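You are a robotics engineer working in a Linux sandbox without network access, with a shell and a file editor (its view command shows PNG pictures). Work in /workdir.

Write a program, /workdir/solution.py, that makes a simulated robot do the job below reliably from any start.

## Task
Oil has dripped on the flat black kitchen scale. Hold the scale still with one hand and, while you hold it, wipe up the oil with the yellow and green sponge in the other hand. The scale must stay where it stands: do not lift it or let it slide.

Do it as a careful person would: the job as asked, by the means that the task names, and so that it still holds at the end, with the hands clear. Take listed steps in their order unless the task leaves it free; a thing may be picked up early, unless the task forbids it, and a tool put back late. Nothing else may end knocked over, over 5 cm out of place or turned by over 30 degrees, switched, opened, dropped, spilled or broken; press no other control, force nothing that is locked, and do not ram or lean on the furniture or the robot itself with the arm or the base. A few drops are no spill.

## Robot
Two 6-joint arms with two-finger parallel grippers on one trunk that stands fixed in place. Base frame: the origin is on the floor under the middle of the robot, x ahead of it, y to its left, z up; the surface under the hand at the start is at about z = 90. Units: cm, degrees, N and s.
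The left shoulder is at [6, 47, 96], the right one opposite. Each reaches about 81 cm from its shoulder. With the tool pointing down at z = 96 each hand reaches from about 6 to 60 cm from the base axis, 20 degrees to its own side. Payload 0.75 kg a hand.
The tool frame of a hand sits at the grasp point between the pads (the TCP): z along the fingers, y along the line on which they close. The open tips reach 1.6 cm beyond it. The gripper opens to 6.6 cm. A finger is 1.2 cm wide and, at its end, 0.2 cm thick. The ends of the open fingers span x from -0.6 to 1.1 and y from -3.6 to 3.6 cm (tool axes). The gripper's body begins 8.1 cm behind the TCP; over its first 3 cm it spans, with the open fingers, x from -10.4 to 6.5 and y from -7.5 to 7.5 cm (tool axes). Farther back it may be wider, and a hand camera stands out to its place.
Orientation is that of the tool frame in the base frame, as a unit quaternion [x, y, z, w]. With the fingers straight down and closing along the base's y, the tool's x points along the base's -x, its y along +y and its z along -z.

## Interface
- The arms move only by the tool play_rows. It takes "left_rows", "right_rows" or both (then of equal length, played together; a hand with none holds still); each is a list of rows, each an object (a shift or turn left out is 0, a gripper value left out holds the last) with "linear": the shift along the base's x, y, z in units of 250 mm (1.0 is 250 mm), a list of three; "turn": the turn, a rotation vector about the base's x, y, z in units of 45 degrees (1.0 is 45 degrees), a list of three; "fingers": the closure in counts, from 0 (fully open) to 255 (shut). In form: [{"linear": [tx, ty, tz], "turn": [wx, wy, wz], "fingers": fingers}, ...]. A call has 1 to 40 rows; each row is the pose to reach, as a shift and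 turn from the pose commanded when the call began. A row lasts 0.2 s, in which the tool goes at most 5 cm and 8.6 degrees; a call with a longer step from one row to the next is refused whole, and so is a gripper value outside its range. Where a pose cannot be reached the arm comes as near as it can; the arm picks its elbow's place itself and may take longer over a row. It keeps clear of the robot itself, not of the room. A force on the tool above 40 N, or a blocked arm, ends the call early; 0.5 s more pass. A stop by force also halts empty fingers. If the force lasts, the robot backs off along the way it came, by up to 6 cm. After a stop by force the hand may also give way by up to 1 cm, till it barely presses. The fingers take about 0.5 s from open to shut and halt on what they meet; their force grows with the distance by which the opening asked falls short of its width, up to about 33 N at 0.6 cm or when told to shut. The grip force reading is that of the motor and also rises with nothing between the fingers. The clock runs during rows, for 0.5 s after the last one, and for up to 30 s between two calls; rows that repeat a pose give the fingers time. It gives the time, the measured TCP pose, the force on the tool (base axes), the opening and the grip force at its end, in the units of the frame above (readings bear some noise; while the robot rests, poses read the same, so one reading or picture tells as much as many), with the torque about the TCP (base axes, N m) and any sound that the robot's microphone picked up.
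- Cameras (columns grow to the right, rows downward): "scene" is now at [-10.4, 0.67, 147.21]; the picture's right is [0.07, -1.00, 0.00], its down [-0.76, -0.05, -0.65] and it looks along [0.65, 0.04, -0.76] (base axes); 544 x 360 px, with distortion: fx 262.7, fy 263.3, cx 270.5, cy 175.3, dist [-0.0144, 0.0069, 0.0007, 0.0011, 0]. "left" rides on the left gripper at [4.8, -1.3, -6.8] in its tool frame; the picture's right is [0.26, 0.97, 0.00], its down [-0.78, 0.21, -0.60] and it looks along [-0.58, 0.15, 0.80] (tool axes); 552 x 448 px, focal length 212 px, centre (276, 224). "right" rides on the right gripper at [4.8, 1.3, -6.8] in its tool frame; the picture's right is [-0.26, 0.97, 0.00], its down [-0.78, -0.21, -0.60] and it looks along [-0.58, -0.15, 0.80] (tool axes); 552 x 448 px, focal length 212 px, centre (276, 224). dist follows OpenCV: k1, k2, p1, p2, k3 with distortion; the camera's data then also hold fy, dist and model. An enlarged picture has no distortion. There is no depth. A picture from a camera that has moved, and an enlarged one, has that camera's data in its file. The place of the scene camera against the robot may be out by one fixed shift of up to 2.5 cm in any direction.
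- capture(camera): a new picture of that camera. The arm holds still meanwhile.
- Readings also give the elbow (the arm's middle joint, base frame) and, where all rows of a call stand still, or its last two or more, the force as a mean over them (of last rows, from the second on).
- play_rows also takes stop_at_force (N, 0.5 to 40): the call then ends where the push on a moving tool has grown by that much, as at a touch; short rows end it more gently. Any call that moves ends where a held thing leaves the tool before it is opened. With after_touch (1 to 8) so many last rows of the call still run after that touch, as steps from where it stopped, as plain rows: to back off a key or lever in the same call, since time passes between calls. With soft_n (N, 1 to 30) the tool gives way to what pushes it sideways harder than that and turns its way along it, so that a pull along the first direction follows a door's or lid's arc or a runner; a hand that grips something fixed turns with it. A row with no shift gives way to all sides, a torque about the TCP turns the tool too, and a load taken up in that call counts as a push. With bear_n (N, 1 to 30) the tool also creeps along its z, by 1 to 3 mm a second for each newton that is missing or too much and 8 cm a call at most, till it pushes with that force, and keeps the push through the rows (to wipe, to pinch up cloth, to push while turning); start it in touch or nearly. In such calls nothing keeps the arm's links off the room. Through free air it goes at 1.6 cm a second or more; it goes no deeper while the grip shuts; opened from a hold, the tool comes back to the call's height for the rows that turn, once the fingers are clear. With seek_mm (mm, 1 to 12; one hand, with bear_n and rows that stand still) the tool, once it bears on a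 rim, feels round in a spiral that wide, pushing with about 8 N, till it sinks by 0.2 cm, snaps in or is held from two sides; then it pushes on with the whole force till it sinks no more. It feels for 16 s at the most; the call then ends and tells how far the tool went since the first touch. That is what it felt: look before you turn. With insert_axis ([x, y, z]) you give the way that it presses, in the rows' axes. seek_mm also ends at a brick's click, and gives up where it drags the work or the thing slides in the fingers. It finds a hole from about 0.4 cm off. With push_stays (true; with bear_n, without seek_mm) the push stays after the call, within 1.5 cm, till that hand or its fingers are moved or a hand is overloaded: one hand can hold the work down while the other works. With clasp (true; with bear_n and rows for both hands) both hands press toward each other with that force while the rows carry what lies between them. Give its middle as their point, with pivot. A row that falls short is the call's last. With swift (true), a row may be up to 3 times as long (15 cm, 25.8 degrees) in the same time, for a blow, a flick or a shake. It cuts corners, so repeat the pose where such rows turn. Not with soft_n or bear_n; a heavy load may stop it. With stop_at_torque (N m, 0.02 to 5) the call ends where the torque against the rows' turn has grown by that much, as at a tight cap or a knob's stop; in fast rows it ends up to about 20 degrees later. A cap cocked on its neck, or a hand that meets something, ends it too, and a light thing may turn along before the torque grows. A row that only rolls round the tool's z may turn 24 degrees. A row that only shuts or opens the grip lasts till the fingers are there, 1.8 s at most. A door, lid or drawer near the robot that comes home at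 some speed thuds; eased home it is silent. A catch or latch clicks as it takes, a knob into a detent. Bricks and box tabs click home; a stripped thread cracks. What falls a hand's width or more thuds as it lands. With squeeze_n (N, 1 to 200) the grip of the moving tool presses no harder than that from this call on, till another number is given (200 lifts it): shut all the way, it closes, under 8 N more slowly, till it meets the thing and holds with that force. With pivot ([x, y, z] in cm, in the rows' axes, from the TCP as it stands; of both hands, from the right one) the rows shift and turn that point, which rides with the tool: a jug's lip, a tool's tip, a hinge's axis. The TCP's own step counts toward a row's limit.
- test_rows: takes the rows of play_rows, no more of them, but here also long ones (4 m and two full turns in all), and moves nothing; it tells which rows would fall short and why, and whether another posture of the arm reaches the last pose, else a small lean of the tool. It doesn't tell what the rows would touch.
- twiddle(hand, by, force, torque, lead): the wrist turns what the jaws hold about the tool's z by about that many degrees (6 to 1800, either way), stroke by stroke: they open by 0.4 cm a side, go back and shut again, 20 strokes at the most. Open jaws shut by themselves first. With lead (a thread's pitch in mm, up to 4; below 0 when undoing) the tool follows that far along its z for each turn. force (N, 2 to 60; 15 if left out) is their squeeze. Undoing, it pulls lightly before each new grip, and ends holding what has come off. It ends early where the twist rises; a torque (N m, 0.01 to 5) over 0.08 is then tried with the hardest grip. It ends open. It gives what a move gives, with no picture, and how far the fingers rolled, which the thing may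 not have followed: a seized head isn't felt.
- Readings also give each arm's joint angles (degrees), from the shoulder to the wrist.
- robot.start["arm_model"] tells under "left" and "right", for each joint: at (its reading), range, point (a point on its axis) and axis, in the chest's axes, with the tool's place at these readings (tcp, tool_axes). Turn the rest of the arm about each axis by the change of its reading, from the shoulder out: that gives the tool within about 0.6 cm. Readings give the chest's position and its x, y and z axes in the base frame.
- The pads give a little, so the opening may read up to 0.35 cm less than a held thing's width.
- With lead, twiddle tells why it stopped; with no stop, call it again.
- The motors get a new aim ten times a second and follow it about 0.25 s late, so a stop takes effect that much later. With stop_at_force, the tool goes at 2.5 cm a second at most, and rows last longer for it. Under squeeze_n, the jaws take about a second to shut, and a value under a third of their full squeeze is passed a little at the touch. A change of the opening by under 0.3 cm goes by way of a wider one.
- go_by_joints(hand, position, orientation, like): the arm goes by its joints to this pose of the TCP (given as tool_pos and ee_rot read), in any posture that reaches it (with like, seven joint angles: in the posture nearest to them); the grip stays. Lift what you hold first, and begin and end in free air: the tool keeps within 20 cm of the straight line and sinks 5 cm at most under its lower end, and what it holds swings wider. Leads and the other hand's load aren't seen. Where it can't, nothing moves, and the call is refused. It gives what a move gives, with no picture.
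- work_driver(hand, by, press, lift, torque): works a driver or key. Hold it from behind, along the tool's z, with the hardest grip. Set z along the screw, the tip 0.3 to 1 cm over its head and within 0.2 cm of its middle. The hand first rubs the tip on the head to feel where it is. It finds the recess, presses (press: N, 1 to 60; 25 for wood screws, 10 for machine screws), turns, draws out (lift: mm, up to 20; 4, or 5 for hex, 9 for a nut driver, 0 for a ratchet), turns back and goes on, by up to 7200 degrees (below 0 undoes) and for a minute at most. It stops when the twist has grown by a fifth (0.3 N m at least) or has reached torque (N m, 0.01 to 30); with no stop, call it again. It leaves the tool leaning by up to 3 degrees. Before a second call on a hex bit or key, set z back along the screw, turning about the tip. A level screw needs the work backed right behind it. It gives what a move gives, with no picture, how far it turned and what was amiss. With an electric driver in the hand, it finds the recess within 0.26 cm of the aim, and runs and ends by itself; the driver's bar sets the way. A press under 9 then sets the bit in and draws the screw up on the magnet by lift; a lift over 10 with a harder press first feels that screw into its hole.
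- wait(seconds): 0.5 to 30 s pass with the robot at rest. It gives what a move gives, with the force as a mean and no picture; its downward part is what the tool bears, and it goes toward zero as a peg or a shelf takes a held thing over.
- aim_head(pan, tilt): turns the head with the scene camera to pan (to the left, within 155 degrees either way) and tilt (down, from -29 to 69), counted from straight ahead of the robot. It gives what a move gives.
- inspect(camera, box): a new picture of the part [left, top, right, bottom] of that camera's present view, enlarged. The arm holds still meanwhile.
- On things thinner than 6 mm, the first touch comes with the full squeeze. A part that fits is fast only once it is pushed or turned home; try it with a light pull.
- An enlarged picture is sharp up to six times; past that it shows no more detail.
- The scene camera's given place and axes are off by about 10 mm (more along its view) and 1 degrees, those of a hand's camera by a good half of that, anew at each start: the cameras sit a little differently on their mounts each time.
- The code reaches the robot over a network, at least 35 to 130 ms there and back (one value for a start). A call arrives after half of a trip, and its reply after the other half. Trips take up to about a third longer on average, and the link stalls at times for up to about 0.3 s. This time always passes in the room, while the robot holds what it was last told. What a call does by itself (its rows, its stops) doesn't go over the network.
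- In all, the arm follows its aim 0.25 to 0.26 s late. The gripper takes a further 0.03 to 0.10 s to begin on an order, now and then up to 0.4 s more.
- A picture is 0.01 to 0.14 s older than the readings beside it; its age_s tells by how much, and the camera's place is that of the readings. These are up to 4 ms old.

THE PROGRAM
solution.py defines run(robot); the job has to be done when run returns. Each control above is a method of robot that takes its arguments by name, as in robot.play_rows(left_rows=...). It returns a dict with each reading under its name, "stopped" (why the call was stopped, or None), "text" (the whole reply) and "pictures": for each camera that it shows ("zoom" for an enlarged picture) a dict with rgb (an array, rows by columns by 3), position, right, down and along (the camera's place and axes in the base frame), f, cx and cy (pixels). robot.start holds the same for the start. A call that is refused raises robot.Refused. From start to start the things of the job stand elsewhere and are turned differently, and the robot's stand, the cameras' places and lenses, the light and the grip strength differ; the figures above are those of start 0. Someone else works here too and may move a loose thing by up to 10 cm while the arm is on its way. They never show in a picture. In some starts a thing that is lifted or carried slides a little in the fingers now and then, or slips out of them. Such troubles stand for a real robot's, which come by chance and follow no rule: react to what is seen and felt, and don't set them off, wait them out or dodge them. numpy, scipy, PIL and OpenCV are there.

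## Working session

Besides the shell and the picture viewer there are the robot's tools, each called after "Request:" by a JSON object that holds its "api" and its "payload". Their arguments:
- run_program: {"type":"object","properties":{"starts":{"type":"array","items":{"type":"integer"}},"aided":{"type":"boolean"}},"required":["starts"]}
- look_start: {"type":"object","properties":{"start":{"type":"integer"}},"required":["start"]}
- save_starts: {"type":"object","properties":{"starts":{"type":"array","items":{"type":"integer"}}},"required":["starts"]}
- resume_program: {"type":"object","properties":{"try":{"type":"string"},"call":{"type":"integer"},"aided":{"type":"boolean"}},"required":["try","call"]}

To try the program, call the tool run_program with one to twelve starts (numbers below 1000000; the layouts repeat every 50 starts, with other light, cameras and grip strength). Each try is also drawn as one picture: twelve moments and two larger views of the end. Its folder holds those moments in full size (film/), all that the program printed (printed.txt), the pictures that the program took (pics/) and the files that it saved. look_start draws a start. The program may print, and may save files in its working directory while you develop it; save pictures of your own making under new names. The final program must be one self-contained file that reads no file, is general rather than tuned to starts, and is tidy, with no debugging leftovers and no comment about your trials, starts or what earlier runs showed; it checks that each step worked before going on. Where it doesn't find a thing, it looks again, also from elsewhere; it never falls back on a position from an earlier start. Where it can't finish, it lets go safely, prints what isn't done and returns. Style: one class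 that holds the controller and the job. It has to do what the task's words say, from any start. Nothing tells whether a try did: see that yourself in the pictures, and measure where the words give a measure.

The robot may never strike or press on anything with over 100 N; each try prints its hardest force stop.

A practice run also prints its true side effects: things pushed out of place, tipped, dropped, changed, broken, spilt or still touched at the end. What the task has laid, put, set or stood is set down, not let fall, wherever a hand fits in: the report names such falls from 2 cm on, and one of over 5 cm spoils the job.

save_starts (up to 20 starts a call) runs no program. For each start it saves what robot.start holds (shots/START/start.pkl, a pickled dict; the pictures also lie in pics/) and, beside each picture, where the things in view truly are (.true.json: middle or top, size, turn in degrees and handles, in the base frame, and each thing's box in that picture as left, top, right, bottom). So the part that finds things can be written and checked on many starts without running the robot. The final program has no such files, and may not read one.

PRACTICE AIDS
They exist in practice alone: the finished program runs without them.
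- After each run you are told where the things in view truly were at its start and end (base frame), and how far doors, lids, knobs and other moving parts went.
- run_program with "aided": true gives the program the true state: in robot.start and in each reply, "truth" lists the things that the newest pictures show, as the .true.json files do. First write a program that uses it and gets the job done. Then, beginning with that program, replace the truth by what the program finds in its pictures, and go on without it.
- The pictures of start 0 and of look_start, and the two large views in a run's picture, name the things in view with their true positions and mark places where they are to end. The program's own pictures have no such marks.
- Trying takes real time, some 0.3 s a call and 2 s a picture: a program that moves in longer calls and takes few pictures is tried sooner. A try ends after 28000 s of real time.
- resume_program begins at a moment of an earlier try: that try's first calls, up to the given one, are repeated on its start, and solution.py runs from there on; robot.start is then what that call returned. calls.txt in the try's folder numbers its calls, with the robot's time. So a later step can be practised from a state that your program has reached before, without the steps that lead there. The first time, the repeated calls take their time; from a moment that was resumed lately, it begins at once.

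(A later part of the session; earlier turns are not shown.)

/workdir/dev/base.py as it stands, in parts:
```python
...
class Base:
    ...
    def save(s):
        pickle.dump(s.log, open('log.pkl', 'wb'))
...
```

View /workdir/runs/036_start40/film.png

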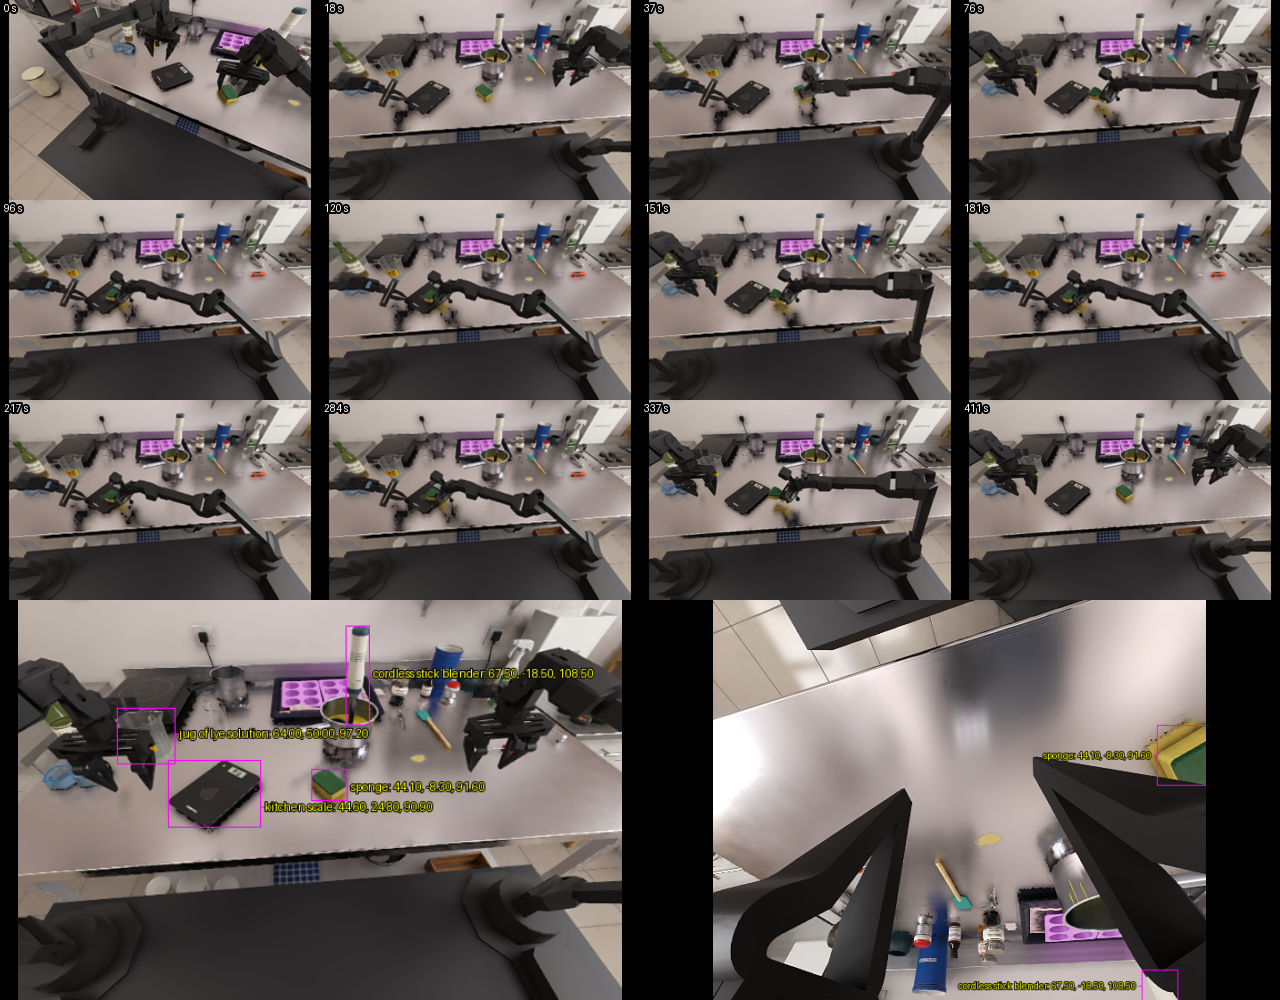

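View /workdir/runs/036_start45/film.png

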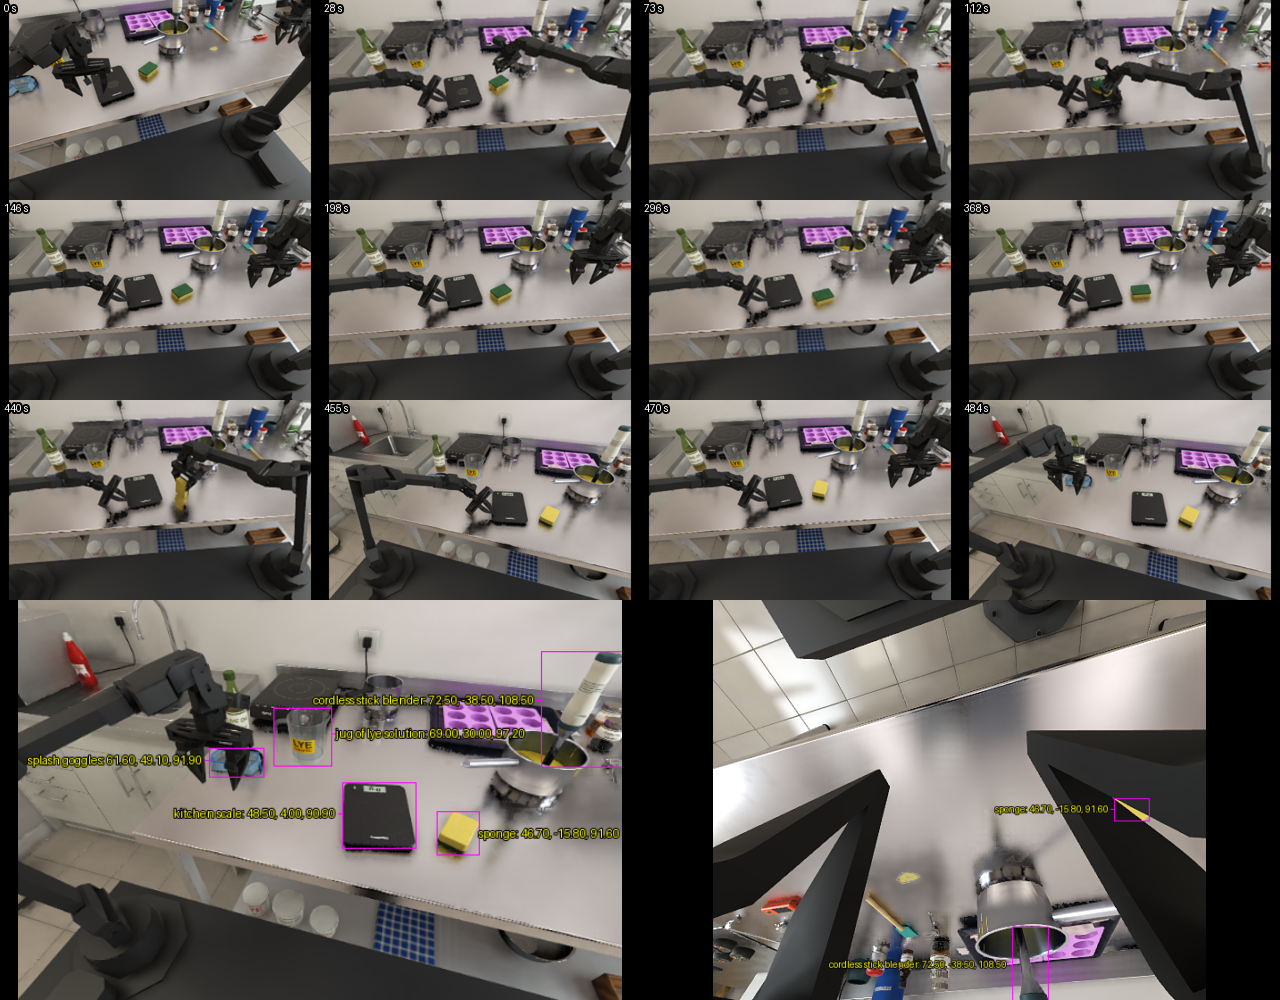

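View /workdir/runs/036_start49/film.png

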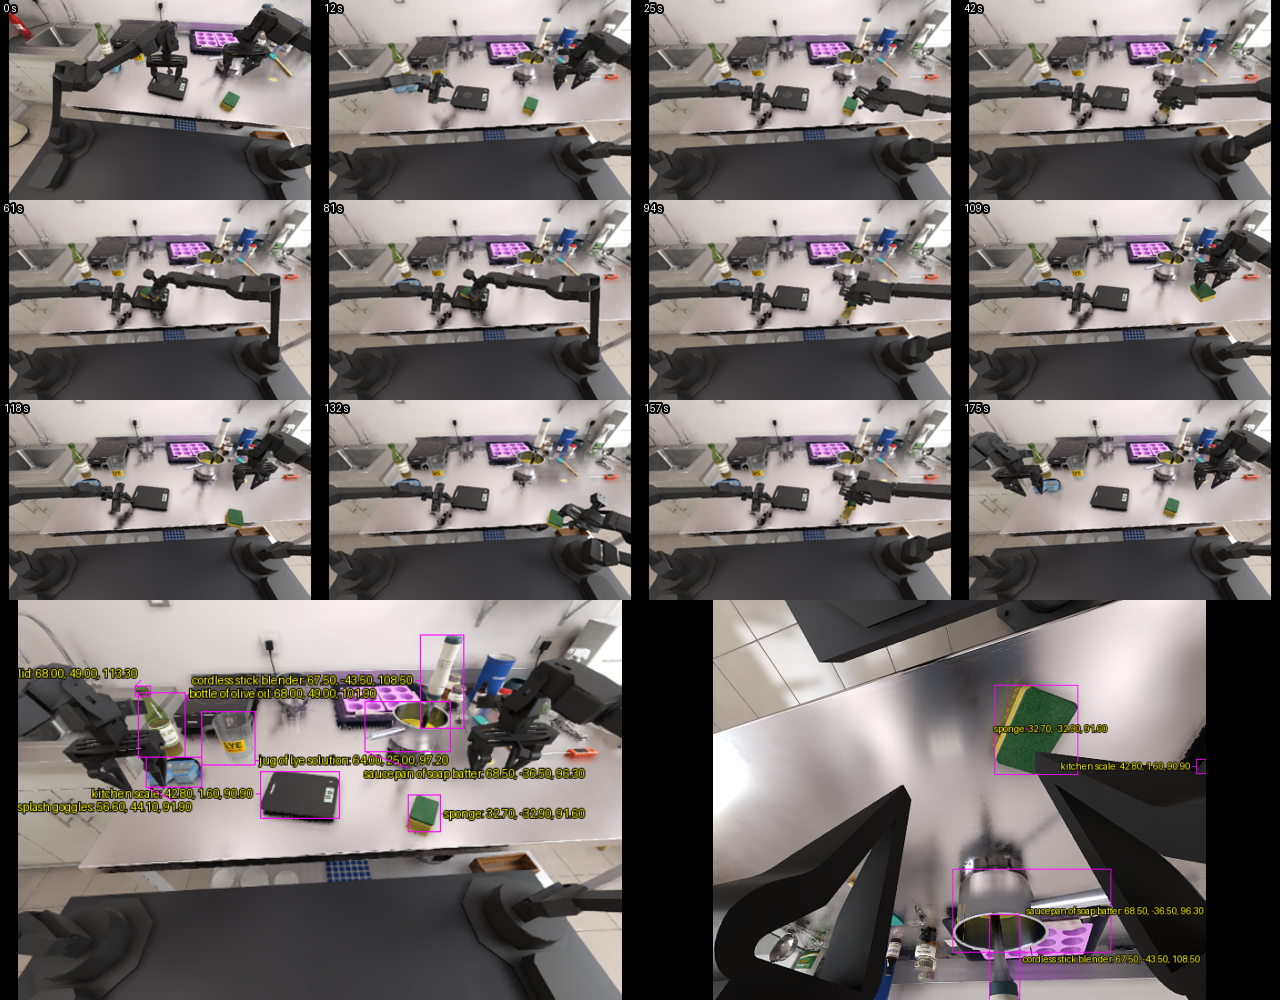

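```bash
cd /workdir && ls runs/036_start40 && head -90 runs/036_start40/calls.txt | cut -c1-220; cat dev/debug.py; cat dev/lg.sh
```

```text
calls.txt
film
film.png
pics
printed.txt
solution.py
1 1.4 s play_rows
2 1.5 s capture
3 4.9 s play_rows
4 4.9 s capture
5 6.6 s aim_head
6 6.7 s capture
7 6.9 s inspect
8 10.2 s play_rows
9 10.2 s capture
10 11.7 s play_rows
11 11.8 s capture
12 13.5 s play_rows
13 15.1 s play_rows
14 18.5 s play_rows
15 19.6 s aim_head
16 19.6 s capture
17 22.5 s play_rows
18 22.6 s capture
19 24.4 s play_rows
20 25.4 s play_rows
21 25.5 s capture
22 27.2 s play_rows
23 27.3 s capture
24 29.4 s play_rows
25 31.4 s play_rows
26 33.2 s play_rows
27 34.6 s play_rows
28 34.7 s capture
29 36.0 s play_rows
30 37.4 s play_rows
31 38.6 s play_rows
32 40.0 s play_rows
33 41.4 s play_rows
34 43.7 s play_rows
35 45.3 s play_rows
36 46.5 s play_rows
37 46.6 s capture
38 48.8 s play_rows
39 49.8 s play_rows
40 49.9 s inspect
41 52.2 s play_rows
42 53.4 s play_rows
43 55.6 s play_rows
44 59.0 s play_rows
45 60.4 s play_rows
46 61.8 s play_rows
47 63.1 s play_rows
48 64.1 s play_rows
49 65.3 s play_rows
50 66.3 s play_rows
51 68.5 s play_rows
52 69.5 s play_rows
53 71.5 s play_rows
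54 72.5 s play_rows
55 75.5 s play_rows
56 76.6 s aim_head
57 76.7 s capture
58 76.9 s inspect
59 80.1 s play_rows
60 81.1 s play_rows
61 81.2 s capture
62 82.6 s play_rows
63 82.7 s capture
64 84.4 s play_rows
65 86.0 s play_rows
66 89.4 s play_rows
67 90.4 s play_rows
68 90.5 s inspect
69 92.8 s play_rows
70 94.0 s play_rows
71 96.2 s play_rows
72 99.6 s play_rows
73 101.0 s play_rows
74 102.2 s play_rows
75 103.4 s play_rows
76 105.8 s play_rows
77 106.8 s play_rows
78 107.8 s play_rows
79 107.9 s inspect
80 110.2 s play_rows
81 111.4 s play_rows
82 113.6 s play_rows
83 117.0 s play_rows
84 118.4 s play_rows
85 119.8 s play_rows
86 121.0 s play_rows
87 123.4 s play_rows
88 124.4 s play_rows
89 124.5 s inspect
90 126.9 s play_rows


import sys, functools
np.set_printoptions(precision=2, suppress=True, linewidth=250)
LOG = open('log.txt', 'w')
def log(*a): print(*a, file=LOG, flush=True)
def who():
    f, names = sys._getframe(2), []
    while f:
        if 'self' in f.f_locals and isinstance(f.f_locals['self'], Job): names.append(f.f_code.co_name)
        f = f.f_back
    return '<'.join([n for n in names if n not in ('play', 'run', 'clean_scale', 'picture', 'look')][:3])
class Spy:
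    def __init__(s, r): s.r = r; s.start = r.start; s.Refused = r.Refused; s.n = 0; s.last = None
    def __getattr__(s, name):
        def call(**kw):
            s.n += 1
            r = getattr(s.r, name)(**kw)
            if name == 'play_rows':
                for h in ('left', 'right'):
                    if h + '_rows' in kw:
                        R = Rot.from_quat(r[h + '_ee_rot']); p = np.array(r[h + '_tool_pos'])
                        log(s.n, f"{r['time']:.1f}", who(), h[0], p, f"st {stretch(h, p, R):.1f}", 'F', r[h + '_contact_force'], 'gap', r[h + '_finger_gap'], r[h + '_grip_force'], 'H' if r.get('left_still pressing with') else '-', r['stopped'] or '', [l for l in r['text'].split('\n') if l and not l.startswith(('left_', 'right_', 'chest', 'head', 'time', 'left joints', 'right joints'))] or '')
            else: log(s.n, name, who(), kw.get('camera', ''))
            if r.get('truth'):
                ts = {t['name']: t for t in (r['truth']['things'] if isinstance(r['truth'], dict) else r['truth'])}
                if 'sponge' in ts:
                    t = ts['sponge']; c = np.array(t['corners']); e = max(c[1] - c[0], c[2] - c[1], key=np.linalg.norm)
                    line = f"sponge {t['centre']} top {t['top_z']} yaw {wrap(bearing(e), 180):.0f}"
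                    if line != getattr(s, 'last', None) or False: log('      T', line)
                    s.__dict__['last'] = line
            return r
        return call
def spy(name, show):
    f = globals()[name]
    def g(*a, **k):
        r = f(*a, **k); log('   ', name, show(r)); return r
    globals()[name] = g
S = lambda f: f and f"{f['pose']} tip {f['tip']} sc {f['score']:.2f} seen 1.00 m {f.get('match', 0):.2f}"
spy('fit_sponge', S); spy('fit_scale', S); spy('find_scale', lambda f: f['match']); spy('calibrate', str); spy('sponge_roll', str); spy('choose_tilt', str); spy('choose_grasp', lambda s: (s['pose'], s['tilt'], s['side'], round(wrap(s['pose'][3] - bearing(s['pose'][:3] - SHOULDER['right'])))))
spy('choose_hold', lambda r: (r[0], bearing(r[1].apply(UP))))
spy('find_oil', lambda ps: [(round(len(p) * .01, 2), p.mean(0)[:2], np.ptp(p, axis=0)[:2]) for p in ps])
_print = print
def print(*a, **k):
    _print(*a, **k)
    if 'file' not in k: _print('>>', *a, file=LOG, flush=True)
def peek(self, at):
    self.picture('right'); m = project(self.scene, at)
    self.robot.inspect(camera='scene', box=[int(m[0] - 50), int(m[1] - 36), int(m[0] + 50), int(m[1] + 30)])
Job.peek = peek
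def tip_log(j, sponge):
    side = sponge['side']; rot = j.rotation('right'); out = []
    for s in (side, -side):
        tip = j.position('right') + drift(sponge, rot) + Rot.from_rotvec([*sponge['tip'], 0], degrees=True).apply(rot.apply(leading_tip(s)))
        out.append(turn(-sponge['pose'][3]).apply(tip - sponge['pose'][:3]) * [1, side, 1] - [0, 3, 0])
    log('      tip', out[0], 'B z', out[1][2].round(2), 'J', j.state['right_joint angles'][4:6])
Job.tip_log = tip_log
def run(robot):
    Job(Spy(robot)).run()
#!/bin/sh
# lg.sh run start
grep -v "^[0-9]* \(capture\|inspect\|aim_head\)" /workdir/runs/$(printf %03d $1)_start$2/log.txt | sed -e 's/np.float64//g; s/array//g; s/ m 0.00//; s/  */ /g' | cut -c1-${W:-150}
```

```bash
cd /workdir && ls runs/036_start49/pics | grep png | tr '\n' ' '; echo; sed -n 55,100p runs/036_start49/calls.txt | tr '\n' ';'; echo; ls runs/036_start45/pics | grep png | tr '\n' ' '; cat dev/show.py
```

```text
000_left.png 000_right.png 000_scene.png 002_left.png 004_right.png 007_scene.png 008_zoom.png 010_left.png 013_left.png 019_scene.png 021_right.png 023_right.png 026_right.png 032_right.png 043_right.png 046_zoom.png 061_zoom.png 075_zoom.png 084_right.png 086_right.png 088_right.png 093_scene.png 095_scene.png 097_scene.png 099_right.png 102_scene.png 104_right.png 108_scene.png 110_right.png 112_right.png 114_right.png 120_right.png 130_right.png 139_right.png 143_right.png 
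55 82.0 s play_rows;56 83.2 s play_rows;57 84.2 s play_rows;58 87.1 s play_rows;59 88.1 s play_rows;60 89.1 s play_rows;61 89.1 s inspect;62 90.2 s play_rows;63 93.8 s play_rows;64 95.6 s play_rows;65 96.9 s play_rows;66 98.3 s play_rows;67 99.8 s play_rows;68 99.9 s capture;69 102.7 s play_rows;70 102.8 s capture;71 104.2 s play_rows;72 104.2 s capture;73 105.5 s play_rows;74 107.4 s play_rows;75 108.5 s aim_head;76 108.5 s capture;77 109.8 s aim_head;78 109.9 s capture;79 111.5 s aim_head;80 111.7 s capture;81 113.8 s play_rows;82 113.9 s capture;83 116.2 s play_rows;84 117.5 s aim_head;85 117.5 s capture;86 120.2 s play_rows;87 120.2 s capture;88 122.8 s play_rows;89 123.9 s aim_head;90 124.0 s capture;91 126.6 s play_rows;92 126.7 s capture;93 128.3 s play_rows;94 128.4 s capture;95 129.8 s play_rows;96 129.8 s capture;97 131.9 s play_rows;98 133.6 s play_rows;99 135.4 s play_rows;100 137.0 s play_rows;
000_left.png 000_right.png 000_scene.png 002_left.png 005_right.png 007_scene.png 008_zoom.png 010_left.png 012_left.png 019_scene.png 021_right.png 024_right.png 040_scene.png 042_right.png 044_right.png 047_right.png 053_right.png 064_right.png 068_zoom.png 082_zoom.png 096_zoom.png 106_right.png 108_right.png 112_scene.png 114_right.png 118_scene.png 120_right.png 123_right.png 125_right.png 131_right.png 142_right.png 152_right.png 155_right.png 160_scene.png 162_right.png 165_scene.png 167_right.png 170_right.png 172_right.png 178_right.png 188_right.png 198_right.png 200_right.png 204_scene.png 206_right.png 209_scene.png 211_right.png 214_right.png 230_scene.png 232_right.png 235_right.png 237_right.png 242_right.png 252_right.png 263_right.png 265_right.png 268_right.png 271_right.png 275_scene.png 277_right.png 280_scene.png 282_right.png 284_right.png 298_scene.png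 300_right.png 302_right.png 304_right.png 309_right.png 319_right.png 327_right.png 330_right.png 332_right.png 335_right.png 339_scene.png 341_scene.png 343_scene.png 345_right.png 348_scene.png 350_scene.png 352_scene.png 354_right.png 357_scene.png 359_scene.png 361_scene.png 363_right.png # usage: show.py ncols run:cam:i,j,k ...   (i-th picture of that camera, 0 = first taken by anyone)
import sys, glob
from PIL import Image, ImageDraw
n=int(sys.argv[1]); ims=[]
for a in sys.argv[2:]:
    run,cam,idx=a.split(':'); r,s=run.split('_'); fs=sorted(glob.glob(f'runs/{int(r):03d}_start{s}/pics/*_{cam}.png'))
    for f in (fs if idx=='*' else [fs[int(i)] for i in idx.split(',')]):
        im=Image.open(f).convert('RGB'); ImageDraw.Draw(im).text((4,4),run+' '+f.split('/')[-1],fill=(255,0,255)); ims.append(im)
w=max(i.width for i in ims); h=max(i.height for i in ims)
M=Image.new('RGB',(w*n,h*((len(ims)+n-1)//n)))
for k,i in enumerate(ims): M.paste(i,(w*(k%n),h*(k//n)))
if M.width>1700: M=M.resize((1700,M.height*1700//M.width),Image.LANCZOS)
M.save('dev/t.png')
```

```bash
cd /workdir && cat > dev/showf.py <<'E'
import sys,glob
from PIL import Image, ImageDraw
n=int(sys.argv[1]); ims=[]
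for a in sys.argv[2:]:
    run,idx=a.split(':'); r,s=run.split('_')
    for i in idx.split(','):
        for f in sorted(glob.glob(f'runs/{int(r):03d}_start{s}/pics/{int(i):03d}_*.png')):
            im=Image.open(f).convert('RGB'); ImageDraw.Draw(im).text((4,4),run+' '+f.split('/')[-1],fill=(255,0,255)); ims.append(im)
w=max(i.width for i in ims); h=max(i.height for i in ims)
M=Image.new('RGB',(w*n,h*((len(ims)+n-1)//n)))
for k,i in enumerate(ims): M.paste(i,(w*(k%n),h*(k//n)))
if M.width>1700: M=M.resize((1700,M.height*1700//M.width),Image.LANCZOS)
M.save('dev/t.png')
E
python dev/showf.py 3 36_49:43,84,86,88,99,139 36_45:319,327,330,332,335,339
```

```text
(no output)
```

View /workdir/dev/t.png

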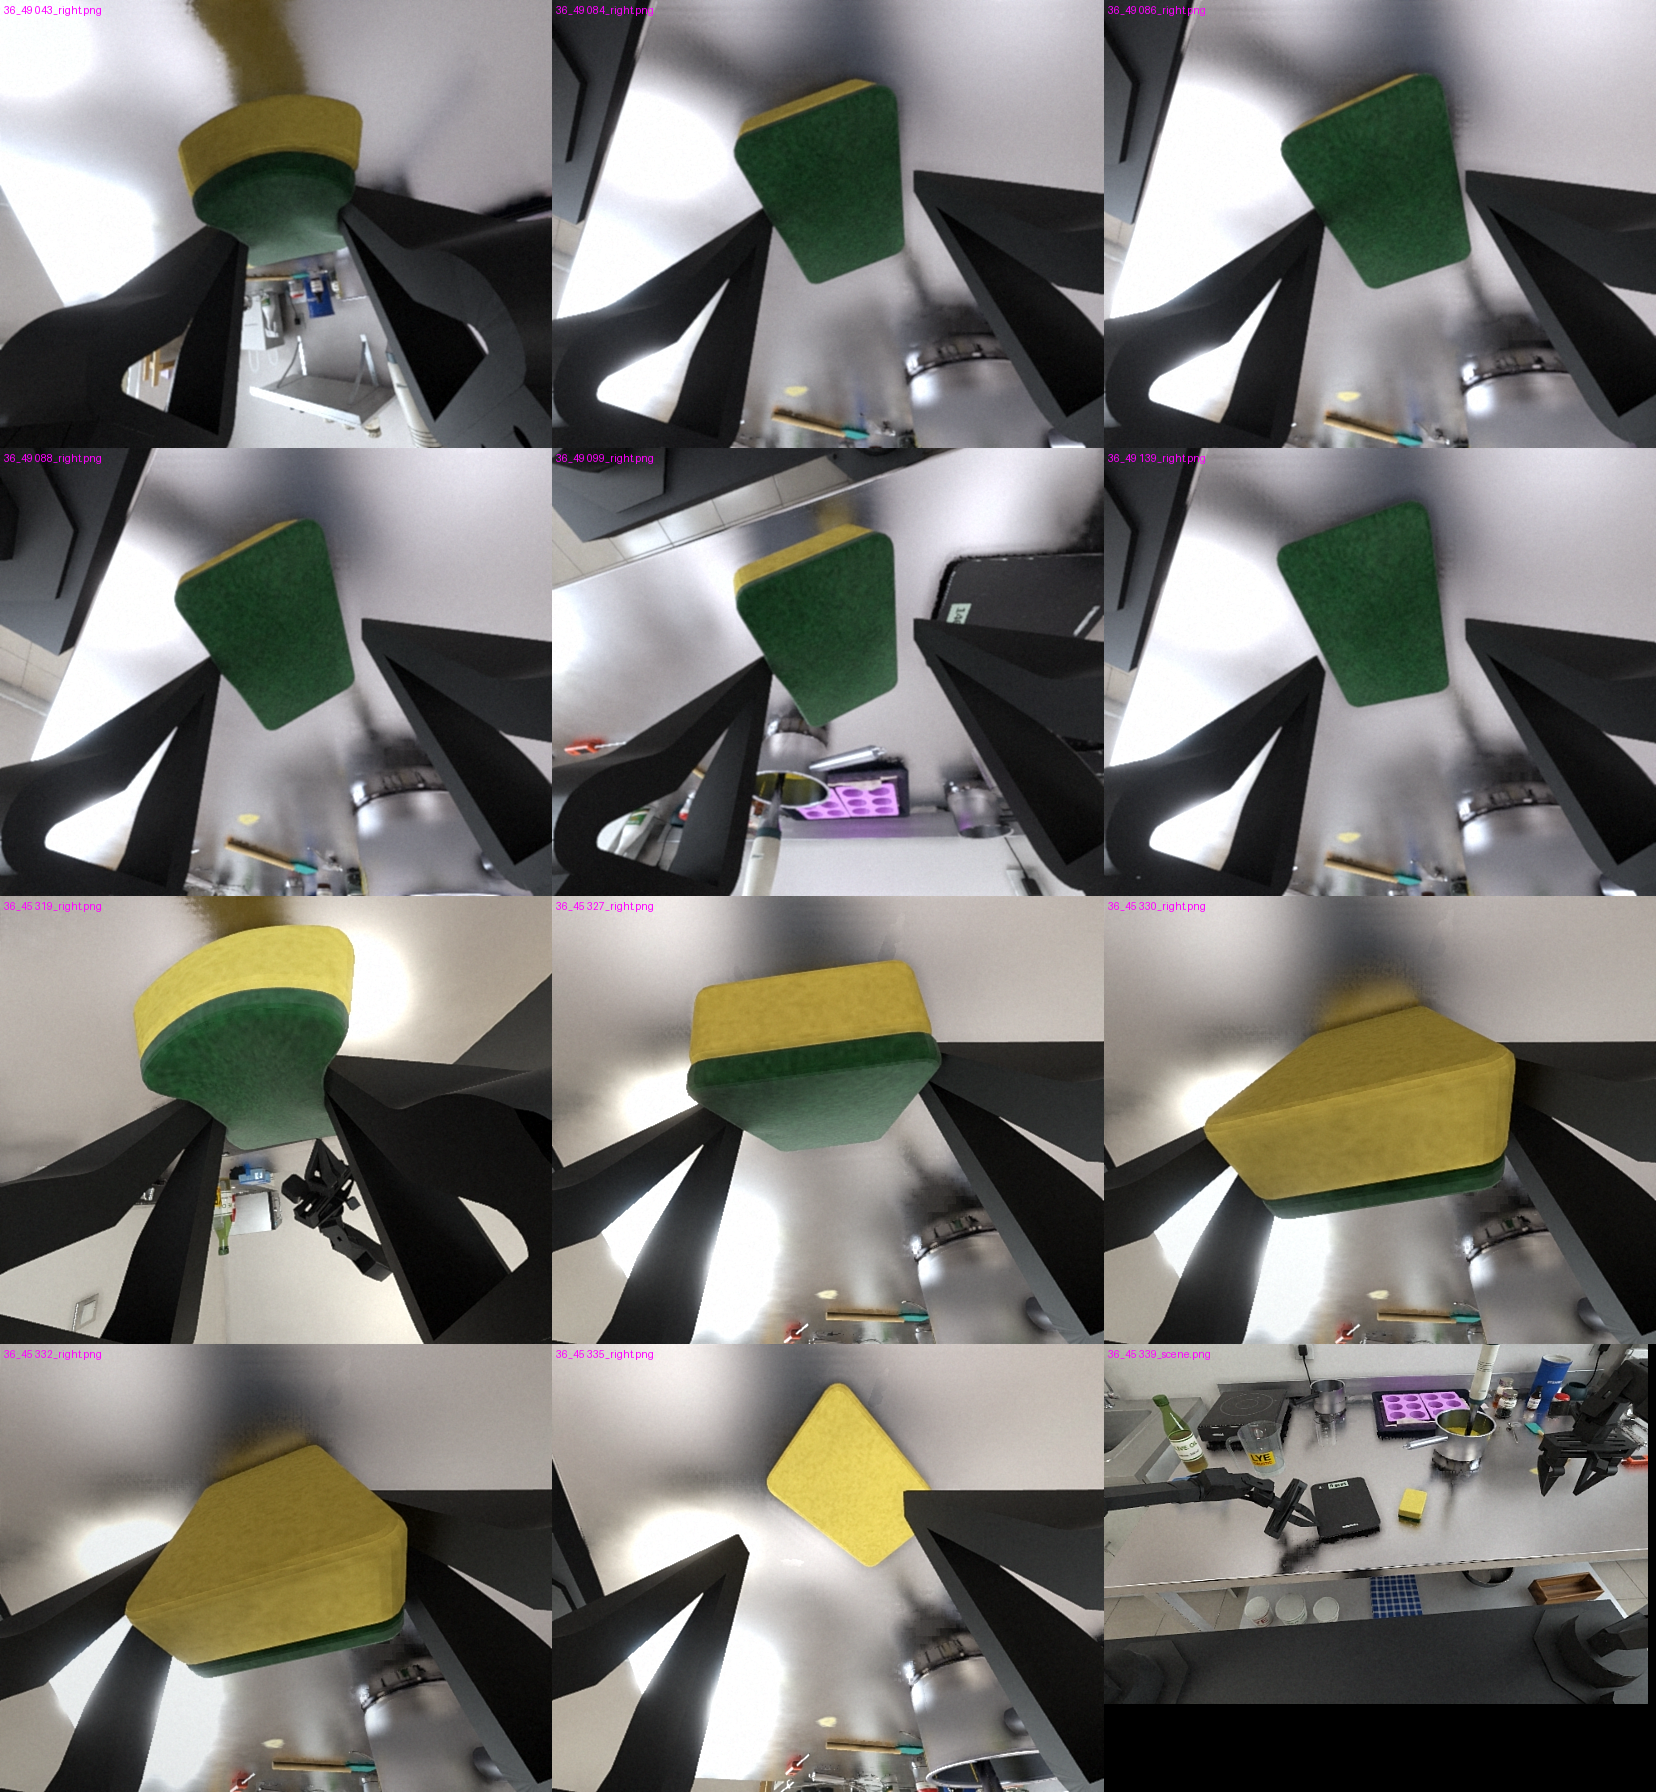

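```bash
cd /workdir && ls -t dev | head -80 | tr '\n' ' '; echo; for r in $(ls runs | cut -d_ -f1 | sort -u); do d=$(ls -d runs/${r}_* | head -1); echo "$r n=$(ls -d runs/${r}_* | wc -l) $(grep -h -E "SQUEEZE_N *(,|=)|^DIP|GRIP_DEPTH *(,|=).*[0-9]$" $d/solution.py | grep -E '^[A-Z]' | tr '\n' ';' | cut -c1-170)"; done
```

```text
t.png showf.py final_v1.py clean.py all.py job.py plan.py debug.py core.py evfilm.py inject_more.py evhold.py sm.py inject_move.py exp_free.py inject_drop.py evdrop3.py job_v21.py plan_v21.py core_v21.py evmis.py evwipe.py evdrop2.py evdrop.py evgap.py test_hook.py evfar.py evdeep.py gr.sh t2.png evpan.py core1.py plan4.py job1.py evw.py test_grip.py cyc.py test_push.py lg.sh evroll.py mk.sh show.py evplan.py plan3.py plan2.py plan1.py clear.py ev3.py job0.py ev2.py ev1.py collect.py tips2.py tips.pkl tips.py tile.py base.py m2.png m1.png ls.py m0.png mont.py 
003 n=1 
004 n=1 
005 n=1 
006 n=1 
007 n=8 
008 n=1 
009 n=3 HOLD_N, WIPE_N, SQUEEZE_N = 10, 5, 12;GRIP_DEPTH = 0.8;
010 n=3 HOLD_N, WIPE_N, SQUEEZE_N = 10, 5, 12;GRIP_DEPTH = 0.8;
011 n=6 HOLD_N, WIPE_N, SQUEEZE_N = 10, 5, 12;GRIP_DEPTH, GRIP_ROLL = 2.3, 16;
012 n=2 HOLD_N, WIPE_N, SQUEEZE_N = 10, 5, 12;GRIP_DEPTH, GRIP_ROLL = 2.3, 16;
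013 n=4 HOLD_N, WIPE_N, SQUEEZE_N = 10, 5, 12;GRIP_DEPTH, GRIP_ROLL = 2.3, 16;
014 n=6 HOLD_N, WIPE_N, SQUEEZE_N = 10, 5, 12;GRIP_DEPTH, GRIP_ROLL = 2.3, 16;
015 n=6 HOLD_N, WIPE_N, SQUEEZE_N = 10, 5, 12;GRIP_DEPTH, GRIP_ROLL = 2.3, 16;
016 n=4 HOLD_N, WIPE_N, SQUEEZE_N = 10, 5, 12;GRIP_DEPTH, GRIP_ROLL = 2.3, 16;SQUEEZE_N = 7;
017 n=8 HOLD_N, WIPE_N, SQUEEZE_N = 10, 5, 12;GRIP_DEPTH, GRIP_ROLL = 2.3, 16;SQUEEZE_N = 9;
018 n=6 HOLD_N, WIPE_N, SQUEEZE_N = 10, 5, 9;GRIP_DEPTH, GRIP_BACK, DIP, EMPTY_GAP = 2.4, 0.9, 30, 0.35;
019 n=6 HOLD_N, WIPE_N, SQUEEZE_N = 10, 5, 9;GRIP_DEPTH, GRIP_BACK, DIP, EMPTY_GAP, FIRM_GAP = 2.4, 0.9, 30, 0.25, 2.8;
020 n=4 HOLD_N, WIPE_N, SQUEEZE_N = 10, 5, 9;GRIP_DEPTH, GRIP_BACK, DIP, EMPTY_GAP, FIRM_GAP = 2.4, 0.9, 30, 0.25, 2.8;
021 n=12 HOLD_N, WIPE_N, SQUEEZE_N = 10, 5, 9;GRIP_DEPTH, GRIP_BACK, DIP, EMPTY_GAP, FIRM_GAP = 2.4, 0.9, 30, 0.25, 2.8;
022 n=12 HOLD_N, WIPE_N, SQUEEZE_N = 10, 5, 9;GRIP_DEPTH, GRIP_BACK, DIP, EMPTY_GAP, FIRM_GAP = 2.4, 0.9, 30, 0.25, 2.8;
023 n=6 HOLD_N, WIPE_N, SQUEEZE_N = 10, 5, 9;GRIP_DEPTH, GRIP_BACK, DIP, EMPTY_GAP, FIRM_GAP = 2.4, 0.9, 30, 0.25, 2.8;
024 n=1 
025 n=1 
026 n=1 
027 n=1 
028 n=1 
029 n=1 
030 n=1 
031 n=1 
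032 n=8 HOLD_N, WIPE_N, SQUEEZE_N = 10, 5, 9;GRIP_DEPTH, GRIP_BACK, DIP, EMPTY_GAP, FIRM_GAP = 2.4, 0.9, 30, 0.25, 2.8;
033 n=7 HOLD_N, WIPE_N, SQUEEZE_N = 10, 5, 9;GRIP_DEPTH, GRIP_BACK, DIP, EMPTY_GAP, FIRM_GAP = 2.4, 0.9, 30, 0.25, 2.8;
034 n=4 HOLD_N, WIPE_N, SQUEEZE_N = 10, 5, 9;GRIP_DEPTH, GRIP_BACK = 2.4, 0.9;DIP = 30;
035 n=4 HOLD_N, WIPE_N, SQUEEZE_N = 10, 5, 9;GRIP_DEPTH, GRIP_BACK = 2.4, 0.9;DIP = 30;
036 n=10 HOLD_N, WIPE_N, SQUEEZE_N = 10, 5, 9;GRIP_DEPTH, GRIP_BACK = 2.4, 0.9;DIP = 30;
```

```bash
cd /workdir && for r in 20 21 22 23 32 33 34; do echo == $r; python dev/sm.py $r 2>&1 | grep -E "^[0-9]+:|rel" | sed -e 's/nudged.*roll/roll/; s/oil\[[^]]*\]//g' | cut -c1-200; done
```

```text
== 20
0:
15:
24:
5:
== 21
50: 
   G t38 tw52 y-80 roll -1.7 gap 4.46 c96.0 y-74   g4.03 | rel c93.9 t97.5 ->91.6,93.2 y-80 sc0.99 dz0.2
53: 
   G t32 tw14 y67 roll 3.57 gap 4.3 c95.3 y66   g4.3 | rel c94.6 t98.1 ->91.6,93.2 y54 sc1.00 dz-0.2
54: 
   G t32 tw16 y67 roll 2.33 gap 3.61 c96.3 y64   g3.59 | rel c94.2 t97.8 ->91.6,93.2 y62 sc0.99 dz0.2
56: 
   G t32 tw-60 y-11 roll 0.08 gap 3.93 c95.5 y-15   g3.93 | rel c94.0 t97.6 ->92.8,95.5 y-9 sc0.99 dz1.3
58: 
   G t32 tw61 y-86 roll -0.1 gap 4.14 c95.7 y-81   g4.14 | rel c94.4 t98.1 ->91.6,93.2 y-83 sc0.95 dz0.3
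59: 
   G t32 tw-55 y-3 roll 5.12 gap 3.54 c95.6 y-10   g3.17 | rel c94.0 t97.6 ->91.6,93.2 y-8 sc1.00 dz-0.1
60: 
   G t33 tw44 y-90 roll -0.6 gap 4.44 c96.4 y-85   g4.06 | rel c94.2 t97.7 ->91.6,93.2 y-86 sc1.00 dz0.3
62: 
   G t32 tw25 y74 roll -0.4 gap 4.11 c95.6 y73   g4.11 | rel c94.2 t97.8 ->93.9,97.9 y65 sc0.27 dz1.0 | rel c93.7 t97.3 ->91.6,93.2 y71 sc0.99 dz-0.1
64: 
   G t37 tw-30 y25 roll 4.40 gap 4.29 c96.1 y19   g4.29 | rel c94.7 t98.4 ->91.6,93.2 y40 sc1.00 dz0.4
67: 
   G t32 tw-7 y23 roll 2.79 gap 4.38 c96.2 y17   g4.38 | rel c94.9 t98.6 ->91.6,93.2 y22 sc1.00 dz0.3
68: 
   G t32 tw-42 y1 roll 3.42 gap 4.29 c95.7 y-4   g4.29 | rel c94.7 t98.3 ->91.6,93.2 y-4 sc1.00 dz0.2
74: 
   G t32 tw53 y-78 roll 1.92 gap 4.29 c95.1 y-72   g4.24 | rel c93.8 t97.5 ->91.6,93.2 y-80 sc0.99 dz-0.6
== 22
20: 
   G t32 tw53 y0 roll 2.62 gap 4.09 c0 y0   g4.09 | rel c0 t0 sc1.00 dz-0.1
21: 
   G t32 tw47 y0 roll 4.37 gap 3.84 c0 y0   g3.84 | rel c0 t0 sc1.00 dz-0.2
22: 
   G t32 tw16 y0 roll 3.21 gap 4.26 c0 y0   g4.26 | rel c0 t0 sc1.00 dz-0.0
25: 
   G t32 tw24 y0 roll 2.24 gap 3.85 c0 y0   g3.7 | rel c0 t0 sc1.00 dz-0.1
26: 
   G t32 tw30 y0 roll 0.53 gap 4.03 c0 y0   g3.46 | rel c0 t0 sc0.99 dz0.6
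27: 
   G t32 tw39 y0 roll 1.48 gap 4.15 c0 y0   g4.15 | rel c0 t0 sc1.00 dz-0.1
28: 
   G t32 tw-88 y0 roll 4.39 gap 3.94 c0 y0   g3.94 | rel c0 t0 sc0.48 dz1.1 !!the right hand was stopped: stopped in row 1 (right hand): the held thing left the tool; the commanded pose is now the mea
   G t32 tw-95 y0 roll 5.00 gap 3.94 c0 y0 | rel c0 t0 sc1.00 dz-0.1
30: 
   G t32 tw-19 y0 roll 4.62 gap 4.06 c0 y0   g3.43 | rel c0 t0 sc1.00 dz-0.1
31: 
   G t39 tw-58 y0 roll 4.15 gap 4.49 c0 y0   g4.44 | rel c0 t0 sc1.00 dz0.3
34: 
   G t32 tw59 y0 roll 0.28 gap 3.89 c0 y0  !!the scale is not seen where it stood. !!no scale with oil on it was found. !!no scale with oil on it was found. !!no scale with oil on it was found. !!no s
35: 
   G t36 tw42 y0 roll 1.72 gap 3.66 c0 y0   g3.51 | rel c0 t0 sc0.97 dz-0.2
36: 
   G t33 tw-85 y0 roll 14.6 gap 4.13 c0 y0   g4.06 | rel c0 t0 sc1.00 dz-0.4 | rel c0 t0 sc1.00 dz-0.4 | rel c0 t0 !!the sponge does not lie as it lay.
   G t33 tw-114 y0 roll 15.8 gap 4.3 c0 y0 | rel c0 t0 sc1.00 dz-0.4
== 23
63: 
   G t40 tw11 y65 roll 2.41 gap 4.62 c97.0 y64  g0.0  g4.18 | rel c94.5 t98.1 ->92.5,95.1 y52 sc0.96 dz-0.9 | rel c91.6 t93.2
70: 
   G t32 tw6 y59 roll 3.56 gap 3.53 c96.4 y65  g0.0  g3.53 | rel c94.2 t97.6 ->91.6,93.2 y89 sc0.98 dz-1.6
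77: 
   G t32 tw5 y54 roll 7.99 gap 3.62 c95.6 y56  g0.0  g3.62 | rel c94.5 t98.0 ->91.6,93.2 y65 sc1.00 dz0.2
78: 
   G t32 tw-6 y45 roll 0.20 gap 3.84 c96.6 y37  g0.11  g3.84 | rel c94.5 t98.0 ->92.9,95.7 y-53 sc0.51 dz0.4 | rel c93.5 t95.6 ->92.4,95.0 y-74 !!the sponge does not lie as it lay.
   G t32 tw-114 y-84 roll 7.25 gap 3.84 c94.9 y87 | rel c93.8 t97.6 ->91.6,93.2 y-65 sc0.99 dz-0.1
84: 
   G t32 tw0 y55 roll 8.46 gap 3.91 c96.9 y45  g0.0  g3.91 | rel c93.7 t97.2 ->92.8,95.5 y-82 | rel c91.6 t93.2 !!the sponge does not lie as it lay.
   G t32 tw78 y-58 ->91.6,93.2 y-57 roll 0.00 gap 4.28 c95.9 y-54 | rel c93.9 t97.4 ->91.6,93.2 y-80 sc0.99 dz-0.1
86: 
   G t34 tw-1 y50 roll -6.3 gap 4.21 c97.4 y51  g0.0  g4.0 | rel c94.4 t98.1 ->91.6,93.2 y-31 sc0.99 dz-1.3
== 32
52: 
   G t32 tw-43 y-7 roll 3.49 gap 4.16 c96.0 y-10 !!the scale is not seen where it stood.    g4.16 | rel c94.7 t98.2 ->91.6,93.2 y-16 sc0.99 dz0.6
57: 
   G t32 tw-41 y3 roll 8.72 gap 3.63 c95.7 y-1 !!the scale is not seen where it stood.    g3.5 | rel c94.6 t98.3 ->91.6,93.2 y1 sc1.00 dz-0.1
61: 
   G t43 tw7 y50 roll 1.87 gap 4.62 c96.6 y63 !!the scale is not seen where it stood.    g4.62 | rel c94.3 t98.1 ->91.6,93.2 y38 sc0.96 dz0.5
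65:  !!the left camera does not see the scale where it was expected. 
   G t32 tw-35 y4 roll 2.63 gap 4.42 c95.5 y5   g3.64 | rel c94.6 t98.2 ->91.6,93.2 y10 sc1.00 dz-0.2
69: 
   G t32 tw85 y-45 roll 3.77 gap 3.63 c95.3 y-42 !!the scale is not seen where it stood.    g3.43 | rel c94.3 t97.7 ->91.6,93.2 y-47 sc1.00 dz-0.4
73:  !!the left camera does not see the scale where it was expected. 
   G t47 tw-45 y-10 roll 4.04 gap 4.5 c96.5 y-14   g4.5 | rel c94.6 t98.3 ->91.6,93.2 y-8 sc1.00 dz0.4
79: 
   G t32 tw29 y79 roll 18.2 gap 3.61 c95.6 y76 !!the scale is not seen where it stood.    g3.61 | rel c94.5 t98.2 ->91.6,93.2 y78 sc0.99 dz-0.3
83: 
   G t41 tw28 y71 roll 3.28 gap 4.45 c95.7 y75 !!the scale is not seen where it stood.    g4.45 | rel c94.4 t98.2 ->91.6,93.2 y72 sc0.97 dz0.3
== 33
37: 
   G t32 tw19 y56 roll 42.8 gap 3.43 c95.3 y57 | rel c93.9 t98.6 ->91.6,93.2 y58 sc1.00 dz-0.2 !!the sponge did not sit well in the fingers.
   G t32 tw20 y58 roll 5.56 gap 4.18 c95.4 y57   g4.18  g4.2  g4.2 | rel c94.5 t98.1 ->91.6,93.2 y50 sc0.96 dz-0.2
38: 
   G t32 tw75 y-56 roll -1.2 gap 4.18 c95.9 y-48   g4.18  g4.07  g3.82 | rel c94.6 t97.9 ->91.6,93.2 y-48 sc0.92 dz0.1
39: 
   G t32 tw20 y53 roll 4.53 gap 4.18 c95.4 y54   g4.18  g3.89  g3.77 | rel c94.1 t97.8 ->91.6,93.2 y54 sc1.00 dz0.2
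51: 
   G t41 tw-60 y-12 roll 4.34 gap 4.3 c95.3 y-20   g4.3  g4.18  g4.03 | rel c94.3 t97.9 ->91.6,93.2 y-17 sc0.99 dz-0.1
55: 
   G t39 tw-98 y-56 roll 10.5 gap 3.78 c95.4 y-65   g3.28  g3.38  g3.38 | rel c94.1 t97.5 ->91.6,93.2 y-68 sc0.99 dz0.5
66: 
   G t32 tw-87 y-58 roll 14.7 gap 4.14 c94.6 y-64   g3.57  g3.46  g3.48  g3.46 | rel c94.3 t98.2 ->91.6,93.2 y-77 sc1.00 dz-1.8
82: 
   G t43 tw-86 y-54 roll 8.29 gap 4.34 c94.8 y-62   g4.34  g4.34  g4.34 | rel c94.3 t98.0 ->91.6,93.2 y-58 sc0.97 dz-0.4
== 34
100: 
   G t37 tw52 y-80 roll -0.9 gap 4.45 c96.3 y-74   g4.45  g4.01 | rel c94.3 t97.7 ->91.6,93.2 y80 sc0.94 dz0.1
124: 
   G t32 tw53 y-79 roll -1.4 gap 4.16 c95.1 y-70   g4.16  g3.96 | rel c93.5 t97.1 ->92.1,94.2 y-84 sc1.00 dz-0.1 sc1.00 dz-0.5
37: 
   G t32 tw19 y56 roll 42.7 gap 3.45 c95.5 y58 | rel c93.9 t98.2 ->91.6,93.2 y59 sc1.00 dz-0.1 !!the sponge did not sit well in the fingers.
   G t32 tw22 y59 roll 5.02 gap 4.13 c95.6 y57   g4.13  g4.13 | rel c94.5 t98.1 ->91.6,93.2 y50 sc0.97 dz-0.1
66: 
   G t32 tw-87 y-58 roll 7.10 gap 4.29 c95.3 y-65   g3.78  g3.63 | rel c94.4 t98.1 ->91.6,93.2 y-57 sc1.00 dz-1.7
```

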